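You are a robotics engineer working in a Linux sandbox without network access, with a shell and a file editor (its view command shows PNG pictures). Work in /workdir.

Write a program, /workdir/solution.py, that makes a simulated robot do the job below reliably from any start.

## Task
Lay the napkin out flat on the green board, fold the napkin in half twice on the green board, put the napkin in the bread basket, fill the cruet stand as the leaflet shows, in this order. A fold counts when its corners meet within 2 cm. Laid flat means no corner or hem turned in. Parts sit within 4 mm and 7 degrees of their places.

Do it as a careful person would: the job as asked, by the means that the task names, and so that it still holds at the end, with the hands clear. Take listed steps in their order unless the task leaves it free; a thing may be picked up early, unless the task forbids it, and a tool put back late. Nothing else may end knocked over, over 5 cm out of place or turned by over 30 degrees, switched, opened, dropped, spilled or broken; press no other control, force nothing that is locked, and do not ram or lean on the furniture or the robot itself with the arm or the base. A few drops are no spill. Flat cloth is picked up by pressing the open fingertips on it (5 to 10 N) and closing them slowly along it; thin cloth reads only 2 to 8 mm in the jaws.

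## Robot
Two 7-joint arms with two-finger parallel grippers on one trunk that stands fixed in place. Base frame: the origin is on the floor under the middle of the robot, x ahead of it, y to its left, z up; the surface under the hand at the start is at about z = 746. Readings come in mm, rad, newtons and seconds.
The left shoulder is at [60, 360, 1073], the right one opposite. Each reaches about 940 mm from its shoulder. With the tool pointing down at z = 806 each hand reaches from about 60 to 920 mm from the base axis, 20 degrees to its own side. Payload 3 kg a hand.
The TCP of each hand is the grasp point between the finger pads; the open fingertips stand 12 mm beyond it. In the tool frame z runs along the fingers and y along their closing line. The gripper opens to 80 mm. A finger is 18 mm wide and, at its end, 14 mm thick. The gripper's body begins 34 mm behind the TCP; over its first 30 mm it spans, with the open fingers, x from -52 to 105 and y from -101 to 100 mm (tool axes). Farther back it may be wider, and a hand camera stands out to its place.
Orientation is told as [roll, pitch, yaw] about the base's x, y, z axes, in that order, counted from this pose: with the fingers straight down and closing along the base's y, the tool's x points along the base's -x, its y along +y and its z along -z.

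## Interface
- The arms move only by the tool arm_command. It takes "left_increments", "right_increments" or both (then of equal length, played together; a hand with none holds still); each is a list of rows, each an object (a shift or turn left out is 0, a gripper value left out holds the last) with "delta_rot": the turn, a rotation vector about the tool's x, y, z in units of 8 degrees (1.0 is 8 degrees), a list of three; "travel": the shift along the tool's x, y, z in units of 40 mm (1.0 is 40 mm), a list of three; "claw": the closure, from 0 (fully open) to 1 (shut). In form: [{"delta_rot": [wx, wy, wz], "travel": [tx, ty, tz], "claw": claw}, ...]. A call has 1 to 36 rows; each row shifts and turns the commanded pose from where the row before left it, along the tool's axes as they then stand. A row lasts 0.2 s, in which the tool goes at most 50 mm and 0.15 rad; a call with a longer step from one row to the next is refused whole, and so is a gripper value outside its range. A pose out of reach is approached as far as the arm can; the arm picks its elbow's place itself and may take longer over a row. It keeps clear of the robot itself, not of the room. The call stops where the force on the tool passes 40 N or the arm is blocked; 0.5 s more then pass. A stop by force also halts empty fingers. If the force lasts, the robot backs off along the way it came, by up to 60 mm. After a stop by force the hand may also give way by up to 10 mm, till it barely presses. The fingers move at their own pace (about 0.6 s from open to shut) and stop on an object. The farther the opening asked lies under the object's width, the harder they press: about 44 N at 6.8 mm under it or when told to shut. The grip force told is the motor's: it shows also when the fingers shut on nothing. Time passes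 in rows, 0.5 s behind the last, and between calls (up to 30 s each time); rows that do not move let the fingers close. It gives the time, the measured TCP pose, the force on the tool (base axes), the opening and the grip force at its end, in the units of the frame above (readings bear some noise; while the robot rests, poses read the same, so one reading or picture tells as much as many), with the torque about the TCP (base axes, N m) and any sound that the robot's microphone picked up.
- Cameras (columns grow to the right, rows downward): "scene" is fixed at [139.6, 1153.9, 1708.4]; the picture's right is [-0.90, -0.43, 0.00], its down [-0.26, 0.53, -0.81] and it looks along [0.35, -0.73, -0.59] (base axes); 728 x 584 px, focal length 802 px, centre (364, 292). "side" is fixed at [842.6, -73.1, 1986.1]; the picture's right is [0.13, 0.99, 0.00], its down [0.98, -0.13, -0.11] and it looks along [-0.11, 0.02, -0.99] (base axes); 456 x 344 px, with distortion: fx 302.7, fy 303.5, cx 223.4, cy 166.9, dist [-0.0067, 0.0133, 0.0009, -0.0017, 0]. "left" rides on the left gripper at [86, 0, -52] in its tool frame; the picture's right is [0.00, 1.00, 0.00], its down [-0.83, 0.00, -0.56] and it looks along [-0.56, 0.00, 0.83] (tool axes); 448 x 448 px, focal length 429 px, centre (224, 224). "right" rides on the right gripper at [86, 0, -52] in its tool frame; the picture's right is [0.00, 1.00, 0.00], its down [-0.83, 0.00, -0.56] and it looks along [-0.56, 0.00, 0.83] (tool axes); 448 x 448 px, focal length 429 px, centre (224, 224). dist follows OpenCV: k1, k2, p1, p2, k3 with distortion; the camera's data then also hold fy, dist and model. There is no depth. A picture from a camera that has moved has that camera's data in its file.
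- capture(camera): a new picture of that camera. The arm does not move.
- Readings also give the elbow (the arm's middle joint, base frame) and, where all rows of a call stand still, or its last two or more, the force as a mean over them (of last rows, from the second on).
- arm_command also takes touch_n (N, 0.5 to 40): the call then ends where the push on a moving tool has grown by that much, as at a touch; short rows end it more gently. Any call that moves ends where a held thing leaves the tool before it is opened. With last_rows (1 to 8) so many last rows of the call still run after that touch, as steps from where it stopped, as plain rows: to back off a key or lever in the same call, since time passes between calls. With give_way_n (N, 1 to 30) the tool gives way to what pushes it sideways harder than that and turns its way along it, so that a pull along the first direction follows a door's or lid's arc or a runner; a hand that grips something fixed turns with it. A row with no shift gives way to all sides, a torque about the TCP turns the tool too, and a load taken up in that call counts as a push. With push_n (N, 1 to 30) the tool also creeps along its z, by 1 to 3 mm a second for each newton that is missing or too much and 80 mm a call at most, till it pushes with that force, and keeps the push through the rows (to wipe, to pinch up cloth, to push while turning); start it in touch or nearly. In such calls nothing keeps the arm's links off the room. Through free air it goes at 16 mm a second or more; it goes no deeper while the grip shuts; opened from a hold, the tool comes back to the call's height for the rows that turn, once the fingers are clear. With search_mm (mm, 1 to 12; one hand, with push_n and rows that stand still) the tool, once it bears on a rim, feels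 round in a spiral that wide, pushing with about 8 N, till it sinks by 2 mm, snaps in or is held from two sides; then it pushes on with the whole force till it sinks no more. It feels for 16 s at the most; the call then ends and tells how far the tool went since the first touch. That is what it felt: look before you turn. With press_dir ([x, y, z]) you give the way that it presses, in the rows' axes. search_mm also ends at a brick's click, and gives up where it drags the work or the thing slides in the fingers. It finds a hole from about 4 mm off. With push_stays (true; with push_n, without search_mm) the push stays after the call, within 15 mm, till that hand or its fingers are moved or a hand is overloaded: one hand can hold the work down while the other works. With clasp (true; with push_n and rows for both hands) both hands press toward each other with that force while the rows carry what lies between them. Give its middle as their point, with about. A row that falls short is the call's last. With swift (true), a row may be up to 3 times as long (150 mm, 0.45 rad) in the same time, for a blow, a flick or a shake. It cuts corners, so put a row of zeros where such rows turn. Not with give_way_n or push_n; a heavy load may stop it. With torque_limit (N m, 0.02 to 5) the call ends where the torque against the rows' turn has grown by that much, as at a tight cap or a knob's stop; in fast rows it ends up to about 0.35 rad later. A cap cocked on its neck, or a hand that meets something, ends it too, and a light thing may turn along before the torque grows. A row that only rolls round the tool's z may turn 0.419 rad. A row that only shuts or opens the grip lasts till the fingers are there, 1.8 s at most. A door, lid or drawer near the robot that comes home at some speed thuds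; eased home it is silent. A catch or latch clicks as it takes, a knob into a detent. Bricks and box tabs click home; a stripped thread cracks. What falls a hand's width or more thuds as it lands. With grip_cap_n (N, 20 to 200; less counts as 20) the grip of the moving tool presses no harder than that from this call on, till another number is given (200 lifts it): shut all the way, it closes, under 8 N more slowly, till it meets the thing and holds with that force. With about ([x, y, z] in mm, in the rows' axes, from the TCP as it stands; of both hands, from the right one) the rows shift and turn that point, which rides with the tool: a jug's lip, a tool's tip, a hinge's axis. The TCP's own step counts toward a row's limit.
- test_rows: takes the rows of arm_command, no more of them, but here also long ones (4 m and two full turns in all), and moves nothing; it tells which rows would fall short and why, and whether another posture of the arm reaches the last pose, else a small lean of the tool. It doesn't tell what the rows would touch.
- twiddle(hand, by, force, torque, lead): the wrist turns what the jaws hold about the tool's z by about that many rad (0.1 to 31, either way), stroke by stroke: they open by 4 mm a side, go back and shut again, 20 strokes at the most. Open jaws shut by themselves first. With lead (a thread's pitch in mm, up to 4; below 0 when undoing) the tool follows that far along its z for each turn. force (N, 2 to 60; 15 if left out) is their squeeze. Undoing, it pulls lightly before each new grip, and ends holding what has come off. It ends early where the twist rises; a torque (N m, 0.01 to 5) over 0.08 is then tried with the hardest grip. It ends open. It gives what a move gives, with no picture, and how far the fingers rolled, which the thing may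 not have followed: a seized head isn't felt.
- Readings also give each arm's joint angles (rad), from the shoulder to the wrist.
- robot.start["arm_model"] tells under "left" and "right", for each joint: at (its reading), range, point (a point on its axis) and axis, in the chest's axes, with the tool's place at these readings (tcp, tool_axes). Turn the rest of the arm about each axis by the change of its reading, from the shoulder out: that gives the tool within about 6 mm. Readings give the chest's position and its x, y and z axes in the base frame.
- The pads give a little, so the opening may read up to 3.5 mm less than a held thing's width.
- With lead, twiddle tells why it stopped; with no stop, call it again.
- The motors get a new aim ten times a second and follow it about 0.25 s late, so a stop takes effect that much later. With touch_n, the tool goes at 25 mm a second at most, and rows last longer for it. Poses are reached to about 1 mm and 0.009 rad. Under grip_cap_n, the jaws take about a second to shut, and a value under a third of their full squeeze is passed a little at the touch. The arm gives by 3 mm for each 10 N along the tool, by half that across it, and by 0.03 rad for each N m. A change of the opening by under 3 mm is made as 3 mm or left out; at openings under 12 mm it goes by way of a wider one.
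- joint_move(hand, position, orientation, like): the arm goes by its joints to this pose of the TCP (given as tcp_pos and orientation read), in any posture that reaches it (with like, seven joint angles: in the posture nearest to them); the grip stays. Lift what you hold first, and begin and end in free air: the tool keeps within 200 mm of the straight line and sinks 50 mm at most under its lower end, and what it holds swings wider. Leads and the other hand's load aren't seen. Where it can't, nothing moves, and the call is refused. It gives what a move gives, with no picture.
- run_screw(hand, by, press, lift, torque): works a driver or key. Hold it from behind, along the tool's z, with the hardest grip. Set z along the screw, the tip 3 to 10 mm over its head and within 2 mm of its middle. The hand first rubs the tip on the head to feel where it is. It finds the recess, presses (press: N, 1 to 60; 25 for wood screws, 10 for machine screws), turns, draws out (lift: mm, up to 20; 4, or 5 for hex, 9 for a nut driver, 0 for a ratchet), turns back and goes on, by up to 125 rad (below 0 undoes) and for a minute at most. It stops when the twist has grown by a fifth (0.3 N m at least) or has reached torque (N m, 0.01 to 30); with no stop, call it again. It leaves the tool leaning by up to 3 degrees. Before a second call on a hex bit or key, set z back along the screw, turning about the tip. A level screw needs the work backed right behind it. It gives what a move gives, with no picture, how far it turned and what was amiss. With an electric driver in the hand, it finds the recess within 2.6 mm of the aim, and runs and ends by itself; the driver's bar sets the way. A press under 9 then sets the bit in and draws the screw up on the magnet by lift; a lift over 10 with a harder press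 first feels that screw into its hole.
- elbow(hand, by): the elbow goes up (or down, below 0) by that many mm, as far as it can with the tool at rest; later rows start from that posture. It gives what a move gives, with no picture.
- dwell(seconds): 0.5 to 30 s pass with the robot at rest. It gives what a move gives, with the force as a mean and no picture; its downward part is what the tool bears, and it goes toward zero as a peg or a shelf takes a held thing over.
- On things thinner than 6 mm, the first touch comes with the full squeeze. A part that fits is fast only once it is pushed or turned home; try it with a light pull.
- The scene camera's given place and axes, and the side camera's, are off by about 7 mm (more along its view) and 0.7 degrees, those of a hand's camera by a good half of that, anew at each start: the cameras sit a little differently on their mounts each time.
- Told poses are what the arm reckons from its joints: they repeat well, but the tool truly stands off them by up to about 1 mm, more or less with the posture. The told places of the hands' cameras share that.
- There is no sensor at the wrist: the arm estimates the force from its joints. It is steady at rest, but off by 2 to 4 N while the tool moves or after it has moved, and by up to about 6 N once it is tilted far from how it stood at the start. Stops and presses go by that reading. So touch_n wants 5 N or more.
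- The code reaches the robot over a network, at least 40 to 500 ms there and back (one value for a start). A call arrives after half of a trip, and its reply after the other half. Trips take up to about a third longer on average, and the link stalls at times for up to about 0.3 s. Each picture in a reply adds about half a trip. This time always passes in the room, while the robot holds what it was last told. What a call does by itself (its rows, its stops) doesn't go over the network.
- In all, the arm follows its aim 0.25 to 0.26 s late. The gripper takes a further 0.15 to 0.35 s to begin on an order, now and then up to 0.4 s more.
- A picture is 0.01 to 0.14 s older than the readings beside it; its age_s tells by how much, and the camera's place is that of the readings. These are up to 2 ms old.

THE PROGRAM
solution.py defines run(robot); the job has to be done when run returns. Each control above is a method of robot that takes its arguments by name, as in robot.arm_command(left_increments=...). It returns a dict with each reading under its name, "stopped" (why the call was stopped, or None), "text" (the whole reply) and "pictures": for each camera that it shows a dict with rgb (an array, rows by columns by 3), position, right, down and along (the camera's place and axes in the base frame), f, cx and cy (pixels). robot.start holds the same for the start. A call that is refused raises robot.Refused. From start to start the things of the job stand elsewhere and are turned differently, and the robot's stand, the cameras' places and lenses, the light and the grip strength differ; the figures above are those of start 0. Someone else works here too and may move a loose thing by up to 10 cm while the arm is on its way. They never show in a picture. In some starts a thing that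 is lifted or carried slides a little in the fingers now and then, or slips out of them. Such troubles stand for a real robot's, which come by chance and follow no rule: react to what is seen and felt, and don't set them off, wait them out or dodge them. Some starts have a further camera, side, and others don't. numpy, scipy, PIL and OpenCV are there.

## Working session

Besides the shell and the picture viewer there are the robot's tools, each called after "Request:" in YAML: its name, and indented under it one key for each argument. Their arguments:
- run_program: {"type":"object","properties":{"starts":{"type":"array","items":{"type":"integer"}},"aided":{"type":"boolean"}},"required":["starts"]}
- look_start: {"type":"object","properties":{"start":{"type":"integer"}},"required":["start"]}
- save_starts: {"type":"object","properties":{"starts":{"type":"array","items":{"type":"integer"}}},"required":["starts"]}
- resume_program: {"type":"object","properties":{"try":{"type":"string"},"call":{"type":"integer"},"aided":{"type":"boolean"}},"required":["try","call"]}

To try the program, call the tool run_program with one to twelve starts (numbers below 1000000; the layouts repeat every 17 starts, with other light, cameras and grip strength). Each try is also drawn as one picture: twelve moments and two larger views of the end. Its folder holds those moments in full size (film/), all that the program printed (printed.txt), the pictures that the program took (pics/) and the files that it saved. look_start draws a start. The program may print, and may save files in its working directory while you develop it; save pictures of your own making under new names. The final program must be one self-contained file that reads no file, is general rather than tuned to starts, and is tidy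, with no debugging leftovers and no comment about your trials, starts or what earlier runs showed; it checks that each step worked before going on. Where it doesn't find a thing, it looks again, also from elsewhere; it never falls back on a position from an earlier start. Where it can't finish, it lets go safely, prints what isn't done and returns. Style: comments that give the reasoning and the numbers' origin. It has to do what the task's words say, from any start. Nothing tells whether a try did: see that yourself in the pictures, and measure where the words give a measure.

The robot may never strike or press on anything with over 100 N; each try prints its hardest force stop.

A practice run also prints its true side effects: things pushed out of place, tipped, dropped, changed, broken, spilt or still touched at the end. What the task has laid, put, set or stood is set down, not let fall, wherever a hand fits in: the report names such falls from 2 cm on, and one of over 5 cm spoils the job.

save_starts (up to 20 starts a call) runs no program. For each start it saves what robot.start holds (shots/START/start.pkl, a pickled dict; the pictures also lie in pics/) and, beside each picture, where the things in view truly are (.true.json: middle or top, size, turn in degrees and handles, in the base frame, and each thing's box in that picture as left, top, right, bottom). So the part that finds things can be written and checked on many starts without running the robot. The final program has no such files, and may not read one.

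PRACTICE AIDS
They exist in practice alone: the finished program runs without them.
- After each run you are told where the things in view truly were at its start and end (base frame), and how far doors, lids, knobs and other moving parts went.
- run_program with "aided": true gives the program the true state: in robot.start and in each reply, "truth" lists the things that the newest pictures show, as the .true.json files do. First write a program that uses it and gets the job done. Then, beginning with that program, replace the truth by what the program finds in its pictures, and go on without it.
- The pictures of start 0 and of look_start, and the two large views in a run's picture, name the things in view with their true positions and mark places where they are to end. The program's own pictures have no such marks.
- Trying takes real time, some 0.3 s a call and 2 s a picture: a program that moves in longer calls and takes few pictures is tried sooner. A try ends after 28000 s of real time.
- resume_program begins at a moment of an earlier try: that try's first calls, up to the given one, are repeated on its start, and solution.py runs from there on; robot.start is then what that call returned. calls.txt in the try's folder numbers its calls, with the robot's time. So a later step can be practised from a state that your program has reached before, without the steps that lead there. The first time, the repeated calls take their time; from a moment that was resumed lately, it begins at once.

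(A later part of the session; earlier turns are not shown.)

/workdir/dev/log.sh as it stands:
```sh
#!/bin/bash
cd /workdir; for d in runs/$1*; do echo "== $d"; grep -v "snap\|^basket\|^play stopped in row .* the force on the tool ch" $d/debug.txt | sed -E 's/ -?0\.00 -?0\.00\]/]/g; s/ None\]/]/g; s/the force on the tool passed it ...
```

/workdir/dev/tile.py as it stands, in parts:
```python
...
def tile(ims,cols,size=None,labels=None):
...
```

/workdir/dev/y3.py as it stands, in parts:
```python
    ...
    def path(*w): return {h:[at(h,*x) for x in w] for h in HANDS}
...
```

```bash
cd /workdir && cat dev/show.sh; ls runs/093_start51 | tr '\n' ' '; dev/show.sh 093_start51 6 260
```

```text
#!/bin/bash
# dev/show.sh run cols size [glob]
cd /workdir; python3 - "$@" <<'P'
import sys,glob,cv2; sys.path.insert(0,'dev'); from tile import tile
run,cols,size,*g=sys.argv[1:]; fs=[f for d in sorted(glob.glob(f'runs/{run}*')) for p in (g or ['n*.png']) for f in sorted(glob.glob(d+'/'+p))]
cv2.imwrite('view/a.png',tile([cv2.imread(f) for f in fs],int(cols),int(size),[f.split('start')[1][:-4] for f in fs]))
P
cal.pkl calls.txt debug.txt film film.png n01.png n02.png n03.png n04.png n05.png n06.png n07.png n08.png n09.png n10.png n11.png n12.png n13.png n14.png n15.png n16.png n17.png n18.png n19.png n20.png n21.png n22.png n23.png n24.png n25.png n26.png n27.png n28.png n29.png pics printed.txt solution.py 
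```

View /workdir/view/a.png

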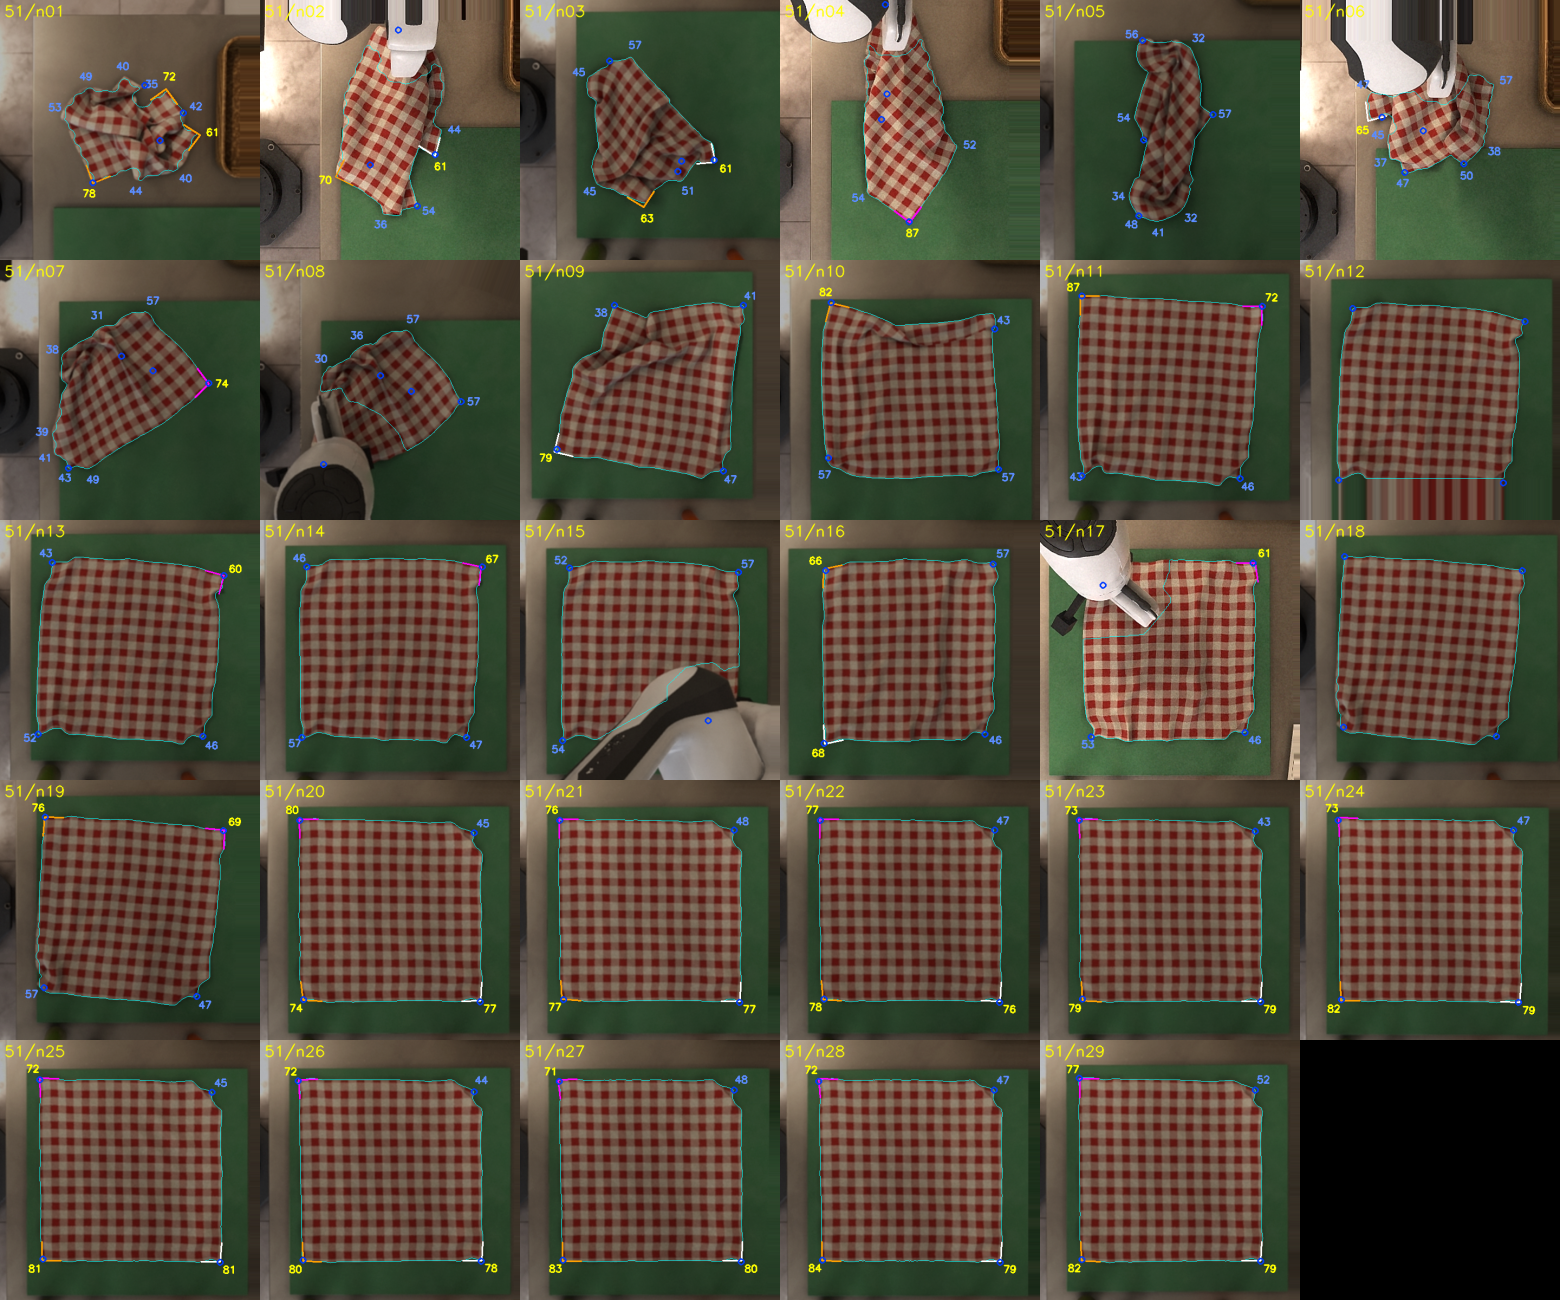

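```bash
cd /workdir && for s in 67 54 60 64; do echo "=== $s"; grep -vE "^(  snap|MOUNTS|basket|edge|lay|play stopped in row .* the force on the tool ch|  !! .*row 1: the arm would)" runs/093_start$s/debug.txt | sed -E 's/ -?0\.00 -?0\.00\]/]/g; s/ None\]/]/g; s/^(span [0-9]+ \S+).*/\1/; s/^take ([0-9]+) 11/take \1/' | awk '/^span/{s=s" "$2"/"$3;next}{if(s)print "span"s;s="";print}' | cut -c1-112; done
```

```text
=== 67
t 87 area 0.26 [] [[0.58] [0.54] [0.51] [0.46]] 
take 46 {right:[[446 -279] 0.58 [484 -279 754 -91] 1.90]}
trail right [545 -289 776 0.09]
t 126 area 0.26 [right] [[0.81 2] [0.80 1] [0.53]] 
take 46 {left:[[528 8.6] 0.81 [518 -27.9 760 -16.2] 1.90]}
span 237/1.50 267/8.4
t 170 area 0.42 [] [[0.88 1] [0.56] [0.51] [0.44]] 
take 46 {left:[[757 226] 0.51 [752 189 760 -187 -7.9 0.97] 8.3] right:[[542 73] 0.88 [579 66 760 79 1.54 7.9] 1.
span 180/0.40 250/5.7
t 216 area 0.90 [] [[0.93 0] [0.58] [0.53] [0.30]] [[294 318 343 334] [[18.7 5.4 47 6.1] 9.6]]
take 46 {left:[[768 235] 0.58 [743 206 760 -41 -6.0 5.2] 1.90] right:[[793 -81] 0.93 [766 -54 760 45] 0.00]}
play None [right] {left:[727 189 779 -41 -6.0 4.9] right:[749 -39 776 46 0.21 -0.36]}
t 238 area 0.66 [left] [[0.79 0] [0.58]] 
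take 56 {right:[[781 -73] 0.79 [752 -41 760 42] 1.90]}
span 208/0.20 231/7.0
t 280 area 0.93 [] [[0.88 0] [0.77 1] [0.58] [0.39]] [[331 331 312 332] [[55 10.5 5.5 2.93] 13.6]]
take 46 {left:[[489 225] 0.58 [517 200 760 -132] 1.90] right:[[510 -94] 0.77 [537 -67 760 -46] 2.20]}
span 237/-0.20 265/5.0
t 327 area 0.98 [] [[0.91 0] [0.86 1] [0.61 0] [0.45]] [[328 326 335 340] [[22.1 18.0 6.5 4.8] 3.2]]
smooth [780 214] 1 30
smooth [473 204] 45 0.14
t 368 area 1.00 [] [[0.92 0] [0.84 1] [0.71 2] [0.58]] [[332 330 334 338] [[18.1 9.2 4.2 5.1] 2.20]]
smooth [781 216] 1 30
t 395 area 1.00 [] [[0.91 0] [0.85 1] [0.69 2] [0.58]] [[334 330 333 338] [[18.5 8.2 4.7 4.8] 2.13]]
take 46 {left:[[464 -102] 0.85 [491 -75 760 -46 5.5 -5.8] 1.90] right:[[798 -100] 0.91 [770 -74 760 47] 0.60]}
  !! 146 row 3 (right hand): the held thing left the tool [] sw [8 1]
play stopped in row 3 (right hand): the held thing left the tool; [right] {left:[507 -59 780 -46 5.0 -5.2] right
t 419 area 0.81 [left] [[0.78 0] [0.68 2] [0.62 0] [0.58]] [[361 344 252 340] [[18.4 36 56 17.3] 68]]
trail left [545 211 776 -180 0.00 22.0]
t 444 area 0.33 [left] [[0.48] [0.47] [0.41]] 
take 46 {right:[[555 -134] 0.48 [580 -99 760 117] 1.90]}
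span 275/1.80 367/8.4
play no clear way [{left:[644 239 1076 -135 -0.08 -0.08] right:[644 -118 1076 90 -0.00 0.40]} {left:[830 196 109
t 482 area 0.32 [] [[0.65 0] [0.56] [0.51] [0.49]] 
take 46 {left:[[562 180] 0.51 [587 152 760 -140] 2.20] right:[[567 -135] 0.65 [600 -108 760 102] 1.90]}
span 238/1.40 342/8.1
t 528 area 0.56 [] [[0.66 2] [0.62 0] [0.56] [0.52]] 
take 46 {left:[[716 31] 0.66 [679 40 760 -103] 1.90] right:[[471 -133] 0.52 [481 -91 760 -41] 2.20]}
span 200/1.00 225/7.4
t 575 area 0.81 [] [[0.71 1] [0.54] [0.50] [0.41]] [[342 276 298 318] [[25.6 25.9 2.63 37] 8.3]]
take 46 {left:[[483 203] 0.71 [510 176 760 -136] 2.20] right:[[500 -55] 0.41 [531 -31 760 -62] 6.7]}
span 182/0.30 211/6.8
t 627 area 0.67 [] [[0.76 1] [0.70 1] [0.52] [0.46]] 
take 46 {left:[[452 200] 0.70 [484 179 760 -123] 2.20] right:[[469 -54] 0.46 [507 -53 760 92] 4.5]}
t 652 area 0.49 [left] [[0.70 1] [0.53] [0.46] [0.45]] 
take 46 {right:[[746 -42] 0.70 [720 -14.7 760 44] 2.20]}
span 239/0.60 391/7.2
play no clear way [{left:[645 252 1075 -135 0.00 -0.16] right:[647 -129 1077 -45 -0.08 0.08]} {left:[830 196 109
t 699 area 0.30 [] [[0.65 2] [0.46] [0.44] [0.39]] 
take 46 {right:[[655 201] 0.65 [631 172 760 141] 12.2]}
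trail right [545 -289 776 0.09]
t 733 area 0.28 [right] [[0.86 1] [0.55]] 
take 46 {left:[[622 54] 0.86 [612 17.6 760 -194] 1.90]}
  !! 251 row 12 (right hand): the held thing left the tool [] sw [1 -2]
play stopped in row 12 (right hand): the held thing left the tool [right] {left:[634 137 1032 -151 0.08 -0.15] r
trail left [545 211 776 -180 0.00 22.0]
t 771 area 0.19 [left] [[0.62 0] [0.46] [0.41]] 
take 46 {right:[[624 -19.1] 0.62 [587 -10.4 760 77 1.82 7.8] 2.20]}
span 217/0.21 243/5.7
play no clear way [{left:[644 177 1076 -200 0.17 -0.37] right:[645 -56 1076 45 0.04 0.28]} {left:[460 192 1090 -
t 815 area 0.20 [] [[0.58] [0.56] [0.49] [0.42]] 
take 46 {right:[[609 183] 0.58 [644 166 760 55] 4.2]}
trail right [545 -289 776 165]
t 848 area 0.18 [right] [[0.58] [0.53] [0.53] [0.49]] 
take 46 {left:[[632 -65] 0.46 [600 -86 760 -57 4.4 -6.7] 1.90]}
span 195/-0.30 227/3.7
t 889 area 0.66 [] [[0.87 1] [0.63 1] [0.57] [0.52]] 
take 46 {left:[[537 167] 0.87 [571 150 760 -118] 2.20] right:[[661 -135] 0.57 [682 -97 760 122] 1.90]}
span 237/0.20 267/5.2
t 932 area 0.89 [] [[0.92 0] [0.83 1] [0.82 1] [0.48]] [[344 340 247 335] [[7.9 12.3 3.1 2.94] 13.1]]
take 46 {left:[[790 223] 0.92 [761 198 760 -49] 0.00] right:[[767 -105] 0.82 [741 -78 760 43] 2.20]}
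play None [left] {left:[743 183 778 -49 0.13 0.80] right:[725 -61 777 43 -0.13 -0.28]}
GIVEUP Late()
=== 54
t 85 area 0.22 [] [[0.76 2] [0.68 0] [0.63 1] [0.48]] 
take 46 {right:[[488 -192] 0.76 [506 -225 754 28.8] 2.20]}
trail right [545 -289 776 180]
t 121 area 0.29 [right] [[0.86 1] [0.71 1] [0.54] [0.40]] 
take 46 {left:[[567 37] 0.86 [569 -0.92 760 -177] 2.40]}
span 238/-2.30 321/2.70 331/6.5
t 163 area 0.45 [] [[0.58] [0.49] [0.47] [0.46]] 
take 46 {right:[[692 83] 0.58 [655 75 760 102] 1.80]}
trail right [545 -289 776 0.13]
t 195 area 0.29 [right] [[0.85 2] [0.43] [0.43]] 
take 46 {left:[[526 88] 0.85 [510 53 760 -24.1] 0.00]}
play None [left] {left:[502 33 778 -24.2 0.33 0.04]}
t 216 area 0.28 [right] [[0.64 2] [0.42] [0.37] [0.30]] 
take 56 {left:[[519 71] 0.64 [500 32 760 -25.9] 1.50]}
span 270/-2.80 334/1.00 347/5.4
play no clear way [{left:[645 230 1075 -46 0.04 -0.28] right:[644 -107 1076 45 0.08 -0.08]} {right:[829 -141 109
t 262 area 0.35 [] [[0.67 2] [0.45] [0.45] [0.44]] 
take 46 {right:[[634 219] 0.67 [613 187 760 146] 12.2]}
trail right [545 -289 776 0.13]
t 295 area 0.21 [right] [[0.69 1] [0.52] [0.50] [0.43]] 
take 46 {left:[[576 -22.6] 0.69 [550 -50 760 -43] 3.8]}
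span 223/-2.30 241/2.60 244/5.4
t 342 area 0.27 [] [[0.77 0] [0.57] [0.43] [0.38]] 
take 46 {left:[[791 232] 0.77 [763 207 760 -48 -5.4 5.9] 3.1] right:[[773 -74] 0.43 [759 -38 760 21.1] 4.0]}
t 377 area 0.26 [] [[0.46] [0.45] [0.45] [0.41]] 
take 56 {right:[[721 -69] 0.45 [714 -26.8 760 10.0] 3.3]}
trail right [545 -289 776 0.13]
t 411 area 0.25 [right] [[0.91 0] [0.54] [0.46] [0.44]] 
take 46 {left:[[489 -1.80] 0.91 [515 -29.2 760 -136] 0.10]}
  !! 147 row 3 (left hand): the held thing left the tool [] sw [4 -1]
play stopped in row 3 (left hand): the held thing left the tool;  [left] {left:[531 -46 779 -136 1.04 -0.91]}
t 427 area 0.24 [right] [[0.80 0] [0.53] [0.44] [0.44]] 
take 56 {left:[[488 -10.0] 0.80 [523 -35 760 -126] 2.50]}
span 237/-1.10 323/4.1
t 473 area 0.39 [] [[0.84 1] [0.63 0] [0.36] [0.34]] 
take 46 {left:[[480 254] 0.63 [504 218 760 61 3.9 7.0] 2.20] right:[[675 59] 0.84 [638 54 760 98 -1.09 7.9] 2.20
play no clear way [{left:[543 199 902 51 3.6 5.6] right:[619 37 899 88 -1.03 7.2]} {left:[563 191 952 41 2.86 4.
t 517 area 0.39 [] [[0.48] [0.45] [0.42] [0.40]] 
take 46 {right:[[639 5.6] 0.48 [602 11.1 760 82] 2.20]}
trail right [545 -289 776 0.13]
t 548 area 0.24 [right] [[0.58] [0.54] [0.53] [0.46]] 
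take 46 {left:[[556 10.7] 0.53 [532 -18.4 760 -40] 2.50]}
span 240/-2.90 293/2.99 298/6.0
t 592 area 0.36 [] [[0.66 0] [0.58] [0.55] [0.54]] 
take 46 {right:[[625 9.5] 0.55 [663 15.3 760 -71] 2.20]}
trail right [545 -289 776 15.1]
t 628 area 0.34 [right] [[0.63 0] [0.52] [0.50] [0.45]] 
take 46 {left:[[556 69] 0.63 [574 35 760 -151] 2.70]}
span 278/-1.30 351/4.4
play no clear way [{left:[645 230 1077 -135 0.08 -0.08] right:[644 -110 1076 -30.0 -0.10 0.06]} {right:[829 -144
t 682 area 0.29 [] [[0.58] [0.49] [0.49] [0.44]] 
take 46 {right:[[580 225] 0.58 [598 192 760 28.3] 2.50]}
trail right [545 -289 776 180]
t 716 area 0.24 [right] [[0.58] [0.57] [0.48] [0.48]] 
take 46 {left:[[517 54] 0.58 [517 16.0 760 -180] 0.00]}
  !! 240 row 3 (left hand): the held thing left the tool [] sw [3 5]
play stopped in row 3 (left hand): the held thing left the tool;  [left] {left:[516 -6.2 779 -180 -0.00 -0.11]}
t 731 area 0.23 [right] [[0.58] [0.52] [0.47] [0.47]] 
take 56 {left:[[514 41] 0.52 [513 -2.22 760 -181] 1.90]}
span 236/-4.1 285/1.50 298/5.4
t 772 area 0.31 [] [[0.54] [0.49] [0.45] [0.45]] 
take 46 {right:[[649 57] 0.54 [611 56 760 92] 3.3]}
trail right [545 -289 776 0.13]
t 805 area 0.16 [right] [[0.61 0] [0.58] [0.50] [0.46]] 
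take 46 {left:[[593 -113] 0.39 [626 -133 754 -111 -2.84 -7.5] 2.40]}
span 179/-1.40 191/2.20 192/4.3
t 850 area 0.22 [] [[0.56] [0.43] [0.41] [0.39]] 
take 46 {right:[[590 103] 0.56 [578 67 760 162] 9.4]}
trail right [545 -289 776 0.13]
t 883 area 0.21 [right] [[0.58] [0.46] [0.40] [0.40]] 
take 46 {left:[[512 -33] 0.46 [537 -62 760 -140] 2.20]}
span 209/-2.30 226/2.60 229/6.4
t 928 area 0.78 [] [[0.82 2] [0.42] [0.36] [0.34]] 
take 46 {left:[[473 199] 0.36 [504 176 760 -127] 2.20] right:[[495 -82] 0.34 [519 -52 760 -37] 2.40]}
span 195/-3.4 220/3.2 223/5.2
GIVEUP Late()
=== 60
t 88 area 0.31 [] [[0.80 1] [0.57] [0.50] [0.46]] 
take 46 {right:[[373 -184] 0.80 [390 -218 754 25.4] 2.40]}
trail right [494 -341 776 180]
t 124 area 0.25 [right] [[0.85 1] [0.62 1] [0.48] [0.40]] 
take 46 {left:[[492 -29.2] 0.85 [493 -67 760 -179] 2.00]}
span 238/-0.80 402/5.3
play no clear way [{left:[542 205 1076 -135 0.28 -0.12] right:[544 -187 1075 135 0.20 0.04]} {right:[729 -248 10
t 176 area 0.37 [] [[0.55] [0.55] [0.52] [0.48]] 
take 46 {right:[[422 -66] 0.55 [459 -55 760 -64] 2.00]}
trail right [494 -341 776 15.1]
t 212 area 0.29 [right] [[0.70 1] [0.69 1] [0.58] [0.50]] 
take 46 {left:[[540 -59] 0.70 [513 -86 760 -45] 2.20]}
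span 236/-0.40 247/4.8
t 255 area 0.50 [] [[0.58] [0.52] [0.51] [0.50]] 
take 46 {right:[[521 -120] 0.52 [548 -93 760 -45] 2.00]}
trail right [494 -341 776 0.08]
t 291 area 0.45 [right] [[0.88 2] [0.57] [0.49] [0.40]] 
take 46 {left:[[658 -124] 0.88 [622 -137 760 -69] 0.00]}
play None [left] {left:[602 -146 775 -69 -0.60 1.06]}
t 311 area 0.45 [right] [[0.60 2] [0.56] [0.53] [0.38]] 
take 56 {left:[[648 -131] 0.60 [608 -145 760 -70] 2.40]}
span 208/-0.60 232/2.90 234/6.7
t 357 area 0.88 [] [[0.76 2] [0.58] [0.54] [0.47]] [[330 298 293 344] [[11.8 20.7 18.8 21.3] 11.3]]
take 46 {left:[[411 188] 0.58 [441 165 760 63 3.7 7.1] 2.00] right:[[437 -96] 0.47 [465 -70 760 133] 1.80]}
span 212/-0.40 246/4.7
t 397 area 0.93 [] [[0.81 2] [0.68 0] [0.58] [0.46]] [[340 331 294 338] [[9.9 19.9 3.8 20.2] 10.0]]
take 46 {left:[[347 158] 0.58 [376 133 760 49] 2.20] right:[[673 162] 0.81 [643 138 760 130] 0.00]}
play None [right] {left:[392 118 780 49 -0.53 0.61] right:[625 122 777 130 0.32 0.42]}
t 418 area 0.74 [left] [[0.72 2] [0.66 0] [0.45] [0.45]] 
take 56 {right:[[662 159] 0.72 [636 125 760 152] 2.00]}
span 231/0.40 254/5.3
t 459 area 0.97 [] [[0.91 0] [0.81 2] [0.62 1] [0.58]] [[321 333 329 333] [[15.7 3.4 16.2 2.32] 2.97]]
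take 46 {left:[[401 191] 0.91 [430 165 760 58 4.2 6.8] 2.00] right:[[396 -133] 0.62 [426 -110 760 -53] 2.40]}
span 237/-1.00 259/5.3
t 510 area 0.98 [] [[0.90 0] [0.83 2] [0.82 1] [0.58]] [[335 335 324 334] [[17.7 2.13 11.4 4.4] 3.9]]
smooth [677 152] 5 10.2
smooth [365 -148] 92 8.9
t 538 area 0.99 [] [[0.89 0] [0.87 1] [0.81 2] [0.58]] [[336 333 325 336] [[18.3 1.54 4.3 3.8] 1.01]]
smooth [681 152] 3 10.2
t 554 area 0.99 [] [[0.90 0] [0.87 1] [0.82 2] [0.58]] [[336 332 328 336] [[17.8 1.10 4.5 3.4] 1.20]]
hem [-58 -55] [-186 -23.8] 0.55
slide [523 8.0] [445 -3.7] 0.55 [left right]
hem [20.6 18.7] [-262 -37] -0.33
scoop None [1.80 1.80] [5.3 4.1] [[0.52 -1.88 0.93] [-0.04 -1.89 1.07]]
moved {left:[3.6 -2.76] right:[-0.87 -1.96]} {left:19.4 right:17.9} {left:[616 160] right:[610 -175]}
  true [[607 -173 747] [598 145 747] [563 165 827] [568 -161 822]]
folded? [0.38 3.1] [0.35 1.19] [1.10 2.24 3.4 2.29] 1.76 0.15
hem [-316 -148] [-10.5 126] 90
slide [529 -3.9] [448 -4.4] 90 [left right]
hem [24.8 24.2] [-267 -39] -0.22
slide [445 -6.0] [448 -6.7] -0.22 [left right]
hem [23.6 23.5] [-266 -40] -0.05
slide [446 -6.4] [448 -5.9] -0.05 [left right]
hem [22.4 21.8] [-265 -40] -0.20
scoop None [3.0 2.00] [-4.0 -4.0] [[-0.13 -2.12 1.34] [-0.84 -0.32 -0.06]]
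moved {left:[-2.41 -1.08] right:[-10.1 -0.57]} {left:21.4 right:20.9} {left:[616 74] right:[616 -94]}
  true [[611 71 747] [567 60 809] [572 74 833] [603 70 749]]
folded? [6.6 -24.8] [3.2 -0.11] [13.8 2.17 0.47 0.13] 7.6 7.2
t 724 area 0.24 [] [[0.85 1] [0.69 1] [0.68 1] [0.58]] 
take 46 {right:[[452 76] 0.85 [479 49 760 44] 2.00]}
trail right [494 -341 776 180]
t 757 area 0.19 [right] [[0.74 0] [0.58] [0.45] [0.41]] 
unwind right [373 -11.7 1206 180 34 -0.14] [1.12 -0.49 -0.10 2.34 -0.65 1.05 -1.85] [-0.40 0.00 0.00 0.05 0.00 0
t 785 area 0.23 [] [[0.87 0] [0.58] [0.57] [0.52]] 
take 46 {right:[[343 -40] 0.87 [381 -37 760 96] 5.8]}
trail right [494 -341 776 180]
t 817 area 0.55 [right] [[0.87 1] [0.56] [0.54] [0.51]] 
take 46 {left:[[489 66] 0.87 [483 28.2 760 -190] 2.20]}
span 318/0.30 425/5.2
play no clear way [{left:[545 216 1074 -180 -0.23 -0.23] right:[542 -200 1075 180 -0.12 0.17]} {right:[729 -271 
t 867 area 0.44 [] [[0.62 1] [0.51] [0.50] [0.49]] 
take 46 {right:[[419 151] 0.62 [433 116 760 21.7] 3.0]}
trail right [494 -341 776 180]
t 904 area 0.27 [right] [[0.61 1] [0.58] [0.57] [0.52]] 
take 46 {left:[[395 -101] 0.52 [423 -127 760 -122] 2.80]}
span 210/-1.70 245/3.9
t 947 area 0.38 [] [[0.73 0] [0.57] [0.53] [0.52]] 
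take 46 {right:[[510 17.2] 0.73 [475 4.3 760 110] 0.00]}
play None [right] {right:[452 -2.40 779 110 0.12 0.35]}
GIVEUP Late()
=== 64
t 89 area 0.34 [] [[0.80 1] [0.76 1] [0.65 0] [0.47]] 
take 46 {right:[[626 -326] 0.76 [606 -294 754 31] 2.20]}
trail right [495 -289 776 0.08]
t 126 area 0.29 [right] [[0.75 0] [0.64 1] [0.57] [0.43]] 
take 46 {left:[[440 -50] 0.75 [465 -79 760 50] 1.60]}
span 194/0.00 212/5.1
t 174 area 0.41 [] [[0.89 0] [0.50] [0.48] [0.47]] 
take 46 {right:[[662 32] 0.89 [637 61 760 42] 1.90]}
trail right [495 -289 776 0.08]
t 208 area 0.35 [right] [[0.57] [0.55] [0.47]] 
take 46 {left:[[573 110] 0.55 [562 73 760 -196] 1.60]}
span 317/1.20 413/7.0
play no clear way [{left:[595 262 1076 -180 0.12 -0.40] right:[596 -141 1076 0.29 -0.29 0.17]} {right:[780 -207 
t 260 area 0.23 [] [[0.48] [0.46] [0.45] [0.42]] 
take 46 {right:[[512 -109] 0.46 [548 -96 760 -70] 3.2]}
trail right [495 -289 776 0.08]
t 297 area 0.19 [right] [[0.71 0] [0.63 1] [0.58] [0.47]] 
take 46 {left:[[418 -61] 0.30 [445 -94 760 -114] 1.90]}
span 188/0.90 219/5.6
t 341 area 0.50 [] [[0.74 2] [0.55] [0.52] [0.44]] 
take 46 {left:[[648 231] 0.74 [621 205 760 -45 -5.6 5.7] 1.90] right:[[579 -56] 0.44 [559 -22.6 760 41] 3.5]}
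t 370 area 0.35 [left] [[0.47] [0.44] [0.37] [0.33]] 
take 46 {right:[[436 -79] 0.47 [441 -42 760 -7.1] 2.40]}
span 239/2.40 368/5.5
play no clear way [{left:[595 240 1076 -45 -0.12 -0.45] right:[597 -118 1075 45 -0.24 0.16]} {left:[780 196 1090
t 414 area 0.25 [] [[0.57] [0.53] [0.51] [0.42]] 
take 46 {right:[[562 201] 0.57 [535 174 760 135] 1.90]}
trail right [495 -289 776 0.08]
t 446 area 0.27 [right] [[0.69 0] [0.53]] 
take 46 {left:[[499 95] 0.69 [497 57 760 -183] 2.20]}
span 294/0.10 372/6.3
play no clear way [{left:[593 242 1076 -135 0.36 0.04] right:[595 -121 1076 -45 0.08 0.08]} {right:[780 -166 109
t 488 area 0.27 [] [[0.48] [0.44] [0.42] [0.41]] 
take 46 {right:[[493 -105] 0.48 [529 -94 760 -72] 8.9]}
trail right [495 -289 776 0.08]
t 524 area 0.32 [right] [[0.55] [0.49] [0.49] [0.35]] 
take 46 {left:[[460 106] 0.34 [485 77 760 -140] 2.40]}
span 319/0.50 380/4.7
play no clear way [{left:[593 247 1076 -180 0.29 -0.23] right:[596 -124 1076 0.12 -0.29 -0.23]} {right:[780 -174
t 570 area 0.26 [] [[0.57] [0.51] [0.46] [0.46]] 
take 46 {right:[[537 199] 0.57 [527 162 760 165] 1.90]}
trail right [495 -289 776 0.08]
t 604 area 0.23 [right] [[0.50] [0.45] [0.45] [0.44]] 
take 46 {left:[[578 51] 0.44 [543 35 760 -64] 7.0]}
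span 285/0.90 374/7.9
play no clear way [{left:[594 243 1076 -45 -0.20 -0.04] right:[594 -121 1076 45 0.16 0.00]} {right:[780 -168 109
t 647 area 0.26 [] [[0.61 0] [0.54] [0.50] [0.44]] 
take 46 {right:[[503 206] 0.61 [517 171 760 22.5] 3.5]}
trail right [495 -289 776 180]
t 682 area 0.23 [right] [[0.47] [0.44] [0.40] [0.40]] 
take 46 {left:[[464 44] 0.40 [488 14.2 760 -141] 2.40]}
span 257/-0.10 340/4.6
t 726 area 0.47 [] [[0.84 1] [0.80 0] [0.51] [0.42]] 
take 46 {left:[[490 240] 0.80 [472 204 760 -46 -5.5 5.8] 2.20] right:[[632 -32] 0.84 [594 -25.9 760 81] 2.20]}
span 238/0.50 280/6.0
play no clear way [{left:[595 196 1076 -75 0.16 -0.14] right:[594 -75 1076 45 0.24 0.24]} {left:[410 195 1090 -7
t 767 area 0.35 [] [[0.66 2] [0.58] [0.58] [0.45]] 
take 46 {left:[[535 213] 0.58 [552 179 760 -154] 2.20] right:[[478 -108] 0.66 [508 -84 760 -51] 3.0]}
t 800 area 0.23 [left] [[0.45] [0.35] [0.34]] 
take 56 {right:[[495 -100] 0.45 [541 -88 760 79] 3.8]}
t 825 area 0.28 [left] [[0.76 1] [0.43]] 
take 46 {right:[[639 -120] 0.76 [615 -90 760 40] 2.20]}
span 234/-0.70 281/6.7
play no clear way [{left:[594 197 1076 -200 0.08 -0.27] right:[596 -75 1077 45 -0.24 0.24]} {left:[410 195 1090 
t 871 area 0.45 [] [[0.79 0] [0.49] [0.45] [0.45]] 
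take 46 {left:[[714 182] 0.79 [677 172 760 -75] 3.0] right:[[601 -102] 0.45 [590 -66 760 17.7] 2.20]}
t 901 area 0.28 [right] [[0.50] [0.44] [0.34] [0.31]] 
take 46 {left:[[564 245] 0.50 [580 208 760 43 5.8 5.5] 3.5]}
t 934 area 0.32 [right] [[0.50] [0.44] [0.37]] 
take 56 {left:[[559 238] 0.50 [585 203 760 46] 3.2]}
GIVEUP Late()
```

```bash
cd /workdir && python3 - <<'P'
import sys,glob,cv2; sys.path.insert(0,'dev'); from tile import tile
fs=[f for s in (55,59,61,67,54,60,64) for f in sorted(glob.glob(f'runs/093_start{s}/n*.png'))[:7]]
cv2.imwrite('view/a.png',tile([cv2.imread(f) for f in fs],7,250,[f.split('start')[1][:-4] for f in fs]))
P
```

```text
(no output)
```

View /workdir/view/a.png

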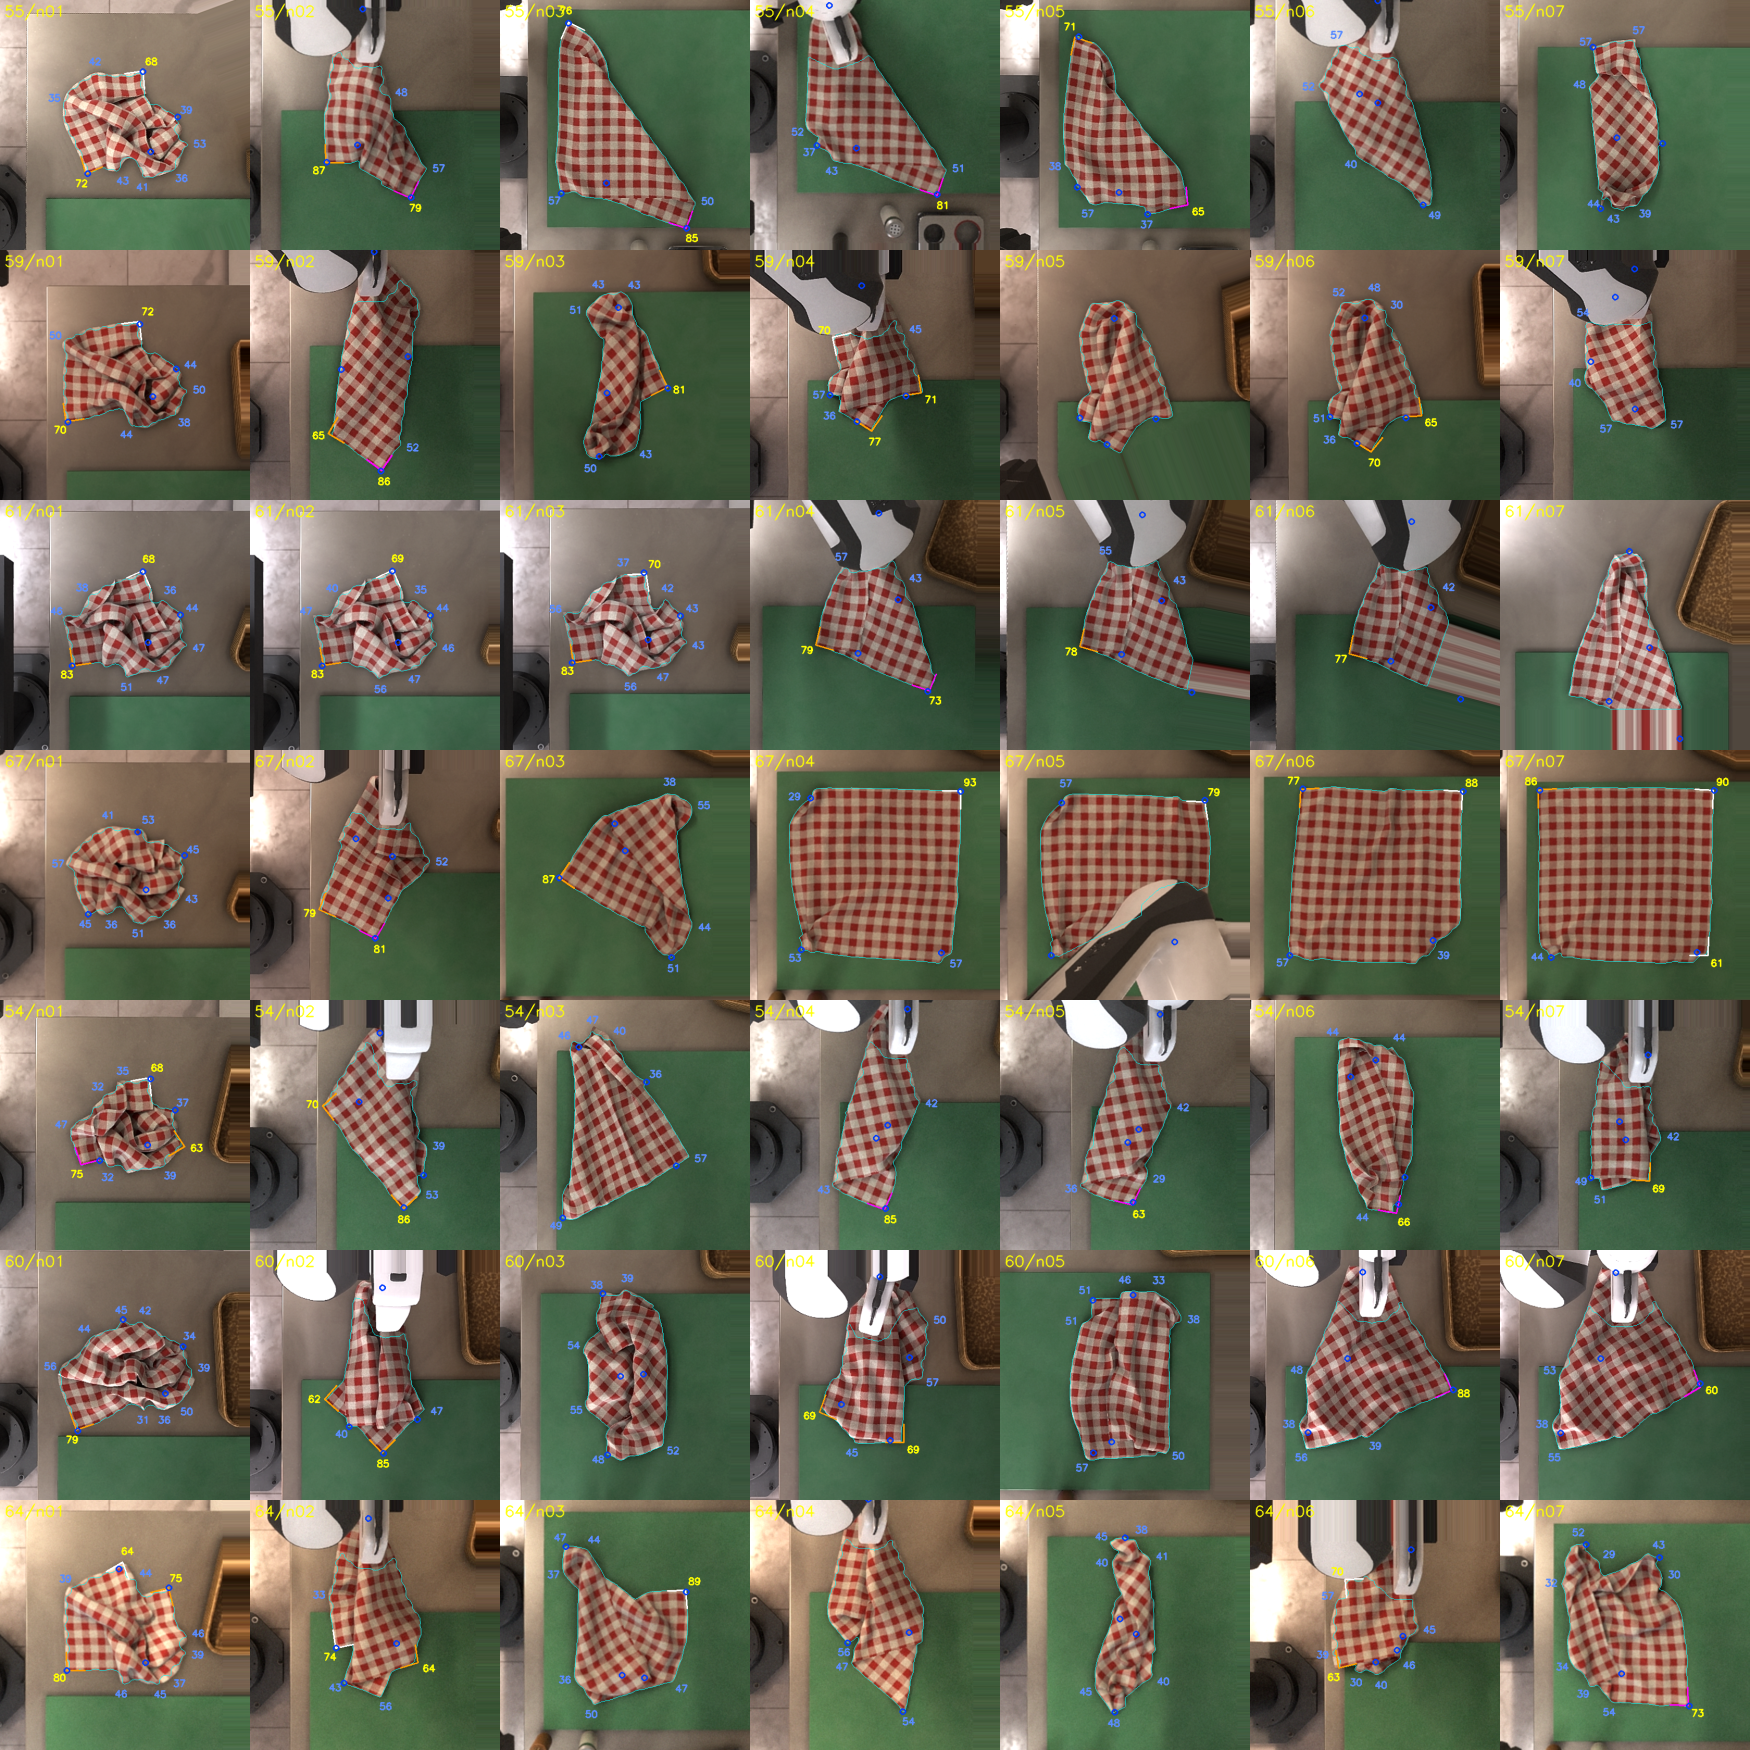

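```bash
cd /workdir && ls runs/093_start51/pics | tail -4; grep "snap" runs/093_start51/debug.txt | sed -n '20,22p;29p'; grep "snap" runs/093_start67/debug.txt | sed -n '7,10p'; grep "snap" runs/093_start60/debug.txt | sed -n '10,16p'; python3 - <<'P'
import sys,glob,cv2,numpy as np; sys.path.insert(0,'dev'); from tile import tile
ims=[];nm=[]
def crop(f,c):
    im=cv2.imread(f); x,y={'fr':(390,95),'fl':(390,390),'nl':(90,390),'nr':(90,90)}[c]
    ims.append(cv2.resize(np.clip(im[y-70:y+70,x-70:x+70]*1.6,0,255).astype(np.uint8),None,fx=3,fy=3,interpolation=cv2.INTER_CUBIC)); nm.append(f.split('start')[1]+c)
for f,c in (('51/n11','fl'),('51/n20','fr'),('51/n22','fr'),('51/n29','fr'),('67/n07','nl'),('67/n08','fl'),('67/n09','fl'),('60/n14','fl')):
    crop('runs/093_start%s.png'%f,c)
cv2.imwrite('view/a.png',tile(ims,4,420,nm))
P
```

```text
386_right.json
386_right.png
406_right.json
406_right.png
  snap 20 #253 0.97 [[463 -142 753] [469 187 748] [789 187 760] [782 -120 750]] 760
  snap 21 #262 0.97 [[464 -142 753] [470 186 749] [789 188 760] [783 -125 750]] 760
  snap 22 #270 0.97 [[464 -142 753] [470 186 749] [789 188 760] [783 -125 751]] 760
  snap 29 #355 0.98 [[464 -143 751] [469 190 749] [793 190 759] [786 -121 754]] 759
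  snap 7 #115 0.95 [[486 219 747] [466 -100 753] [799 -102 747] [766 209 747]] 760
  snap 8 #131 0.98 [[469 226 750] [466 -100 753] [799 -102 747] [768 211 747]] 759
  snap 9 #140 0.98 [[469 226 750] [467 -99 753] [800 -101 747] [770 212 747]] 759
  snap 10 #148 0.94 [[469 225 749] [502 -75 751] [789 -96 747] [769 210 747]] 783
  snap 10 #140 0.87 [[665 161 747] [387 129 752] [387 -153 747] [657 -149 748]] 783
  snap 11 #154 0.95 [[719 -144 747] [703 175 747] [405 189 754] [405 -132 748]] 760
  snap 12 #169 0.97 [[677 -167 747] [672 150 747] [360 186 747] [368 -147 749]] 763
  snap 13 #182 0.97 [[677 -167 747] [673 152 747] [360 186 747] [360 -149 749]] 757
  snap 14 #190 0.98 [[681 -165 747] [676 155 747] [362 187 747] [361 -147 749]] 757
  snap 15 #199 0.97 [[608 -173 747] [598 145 747] [289 174 730] [285 -158 737]] 756
  snap 16 #216 0.52 [[607 -173 747] [599 145 747] [614 167 755] [605 -165 749]] 757
```

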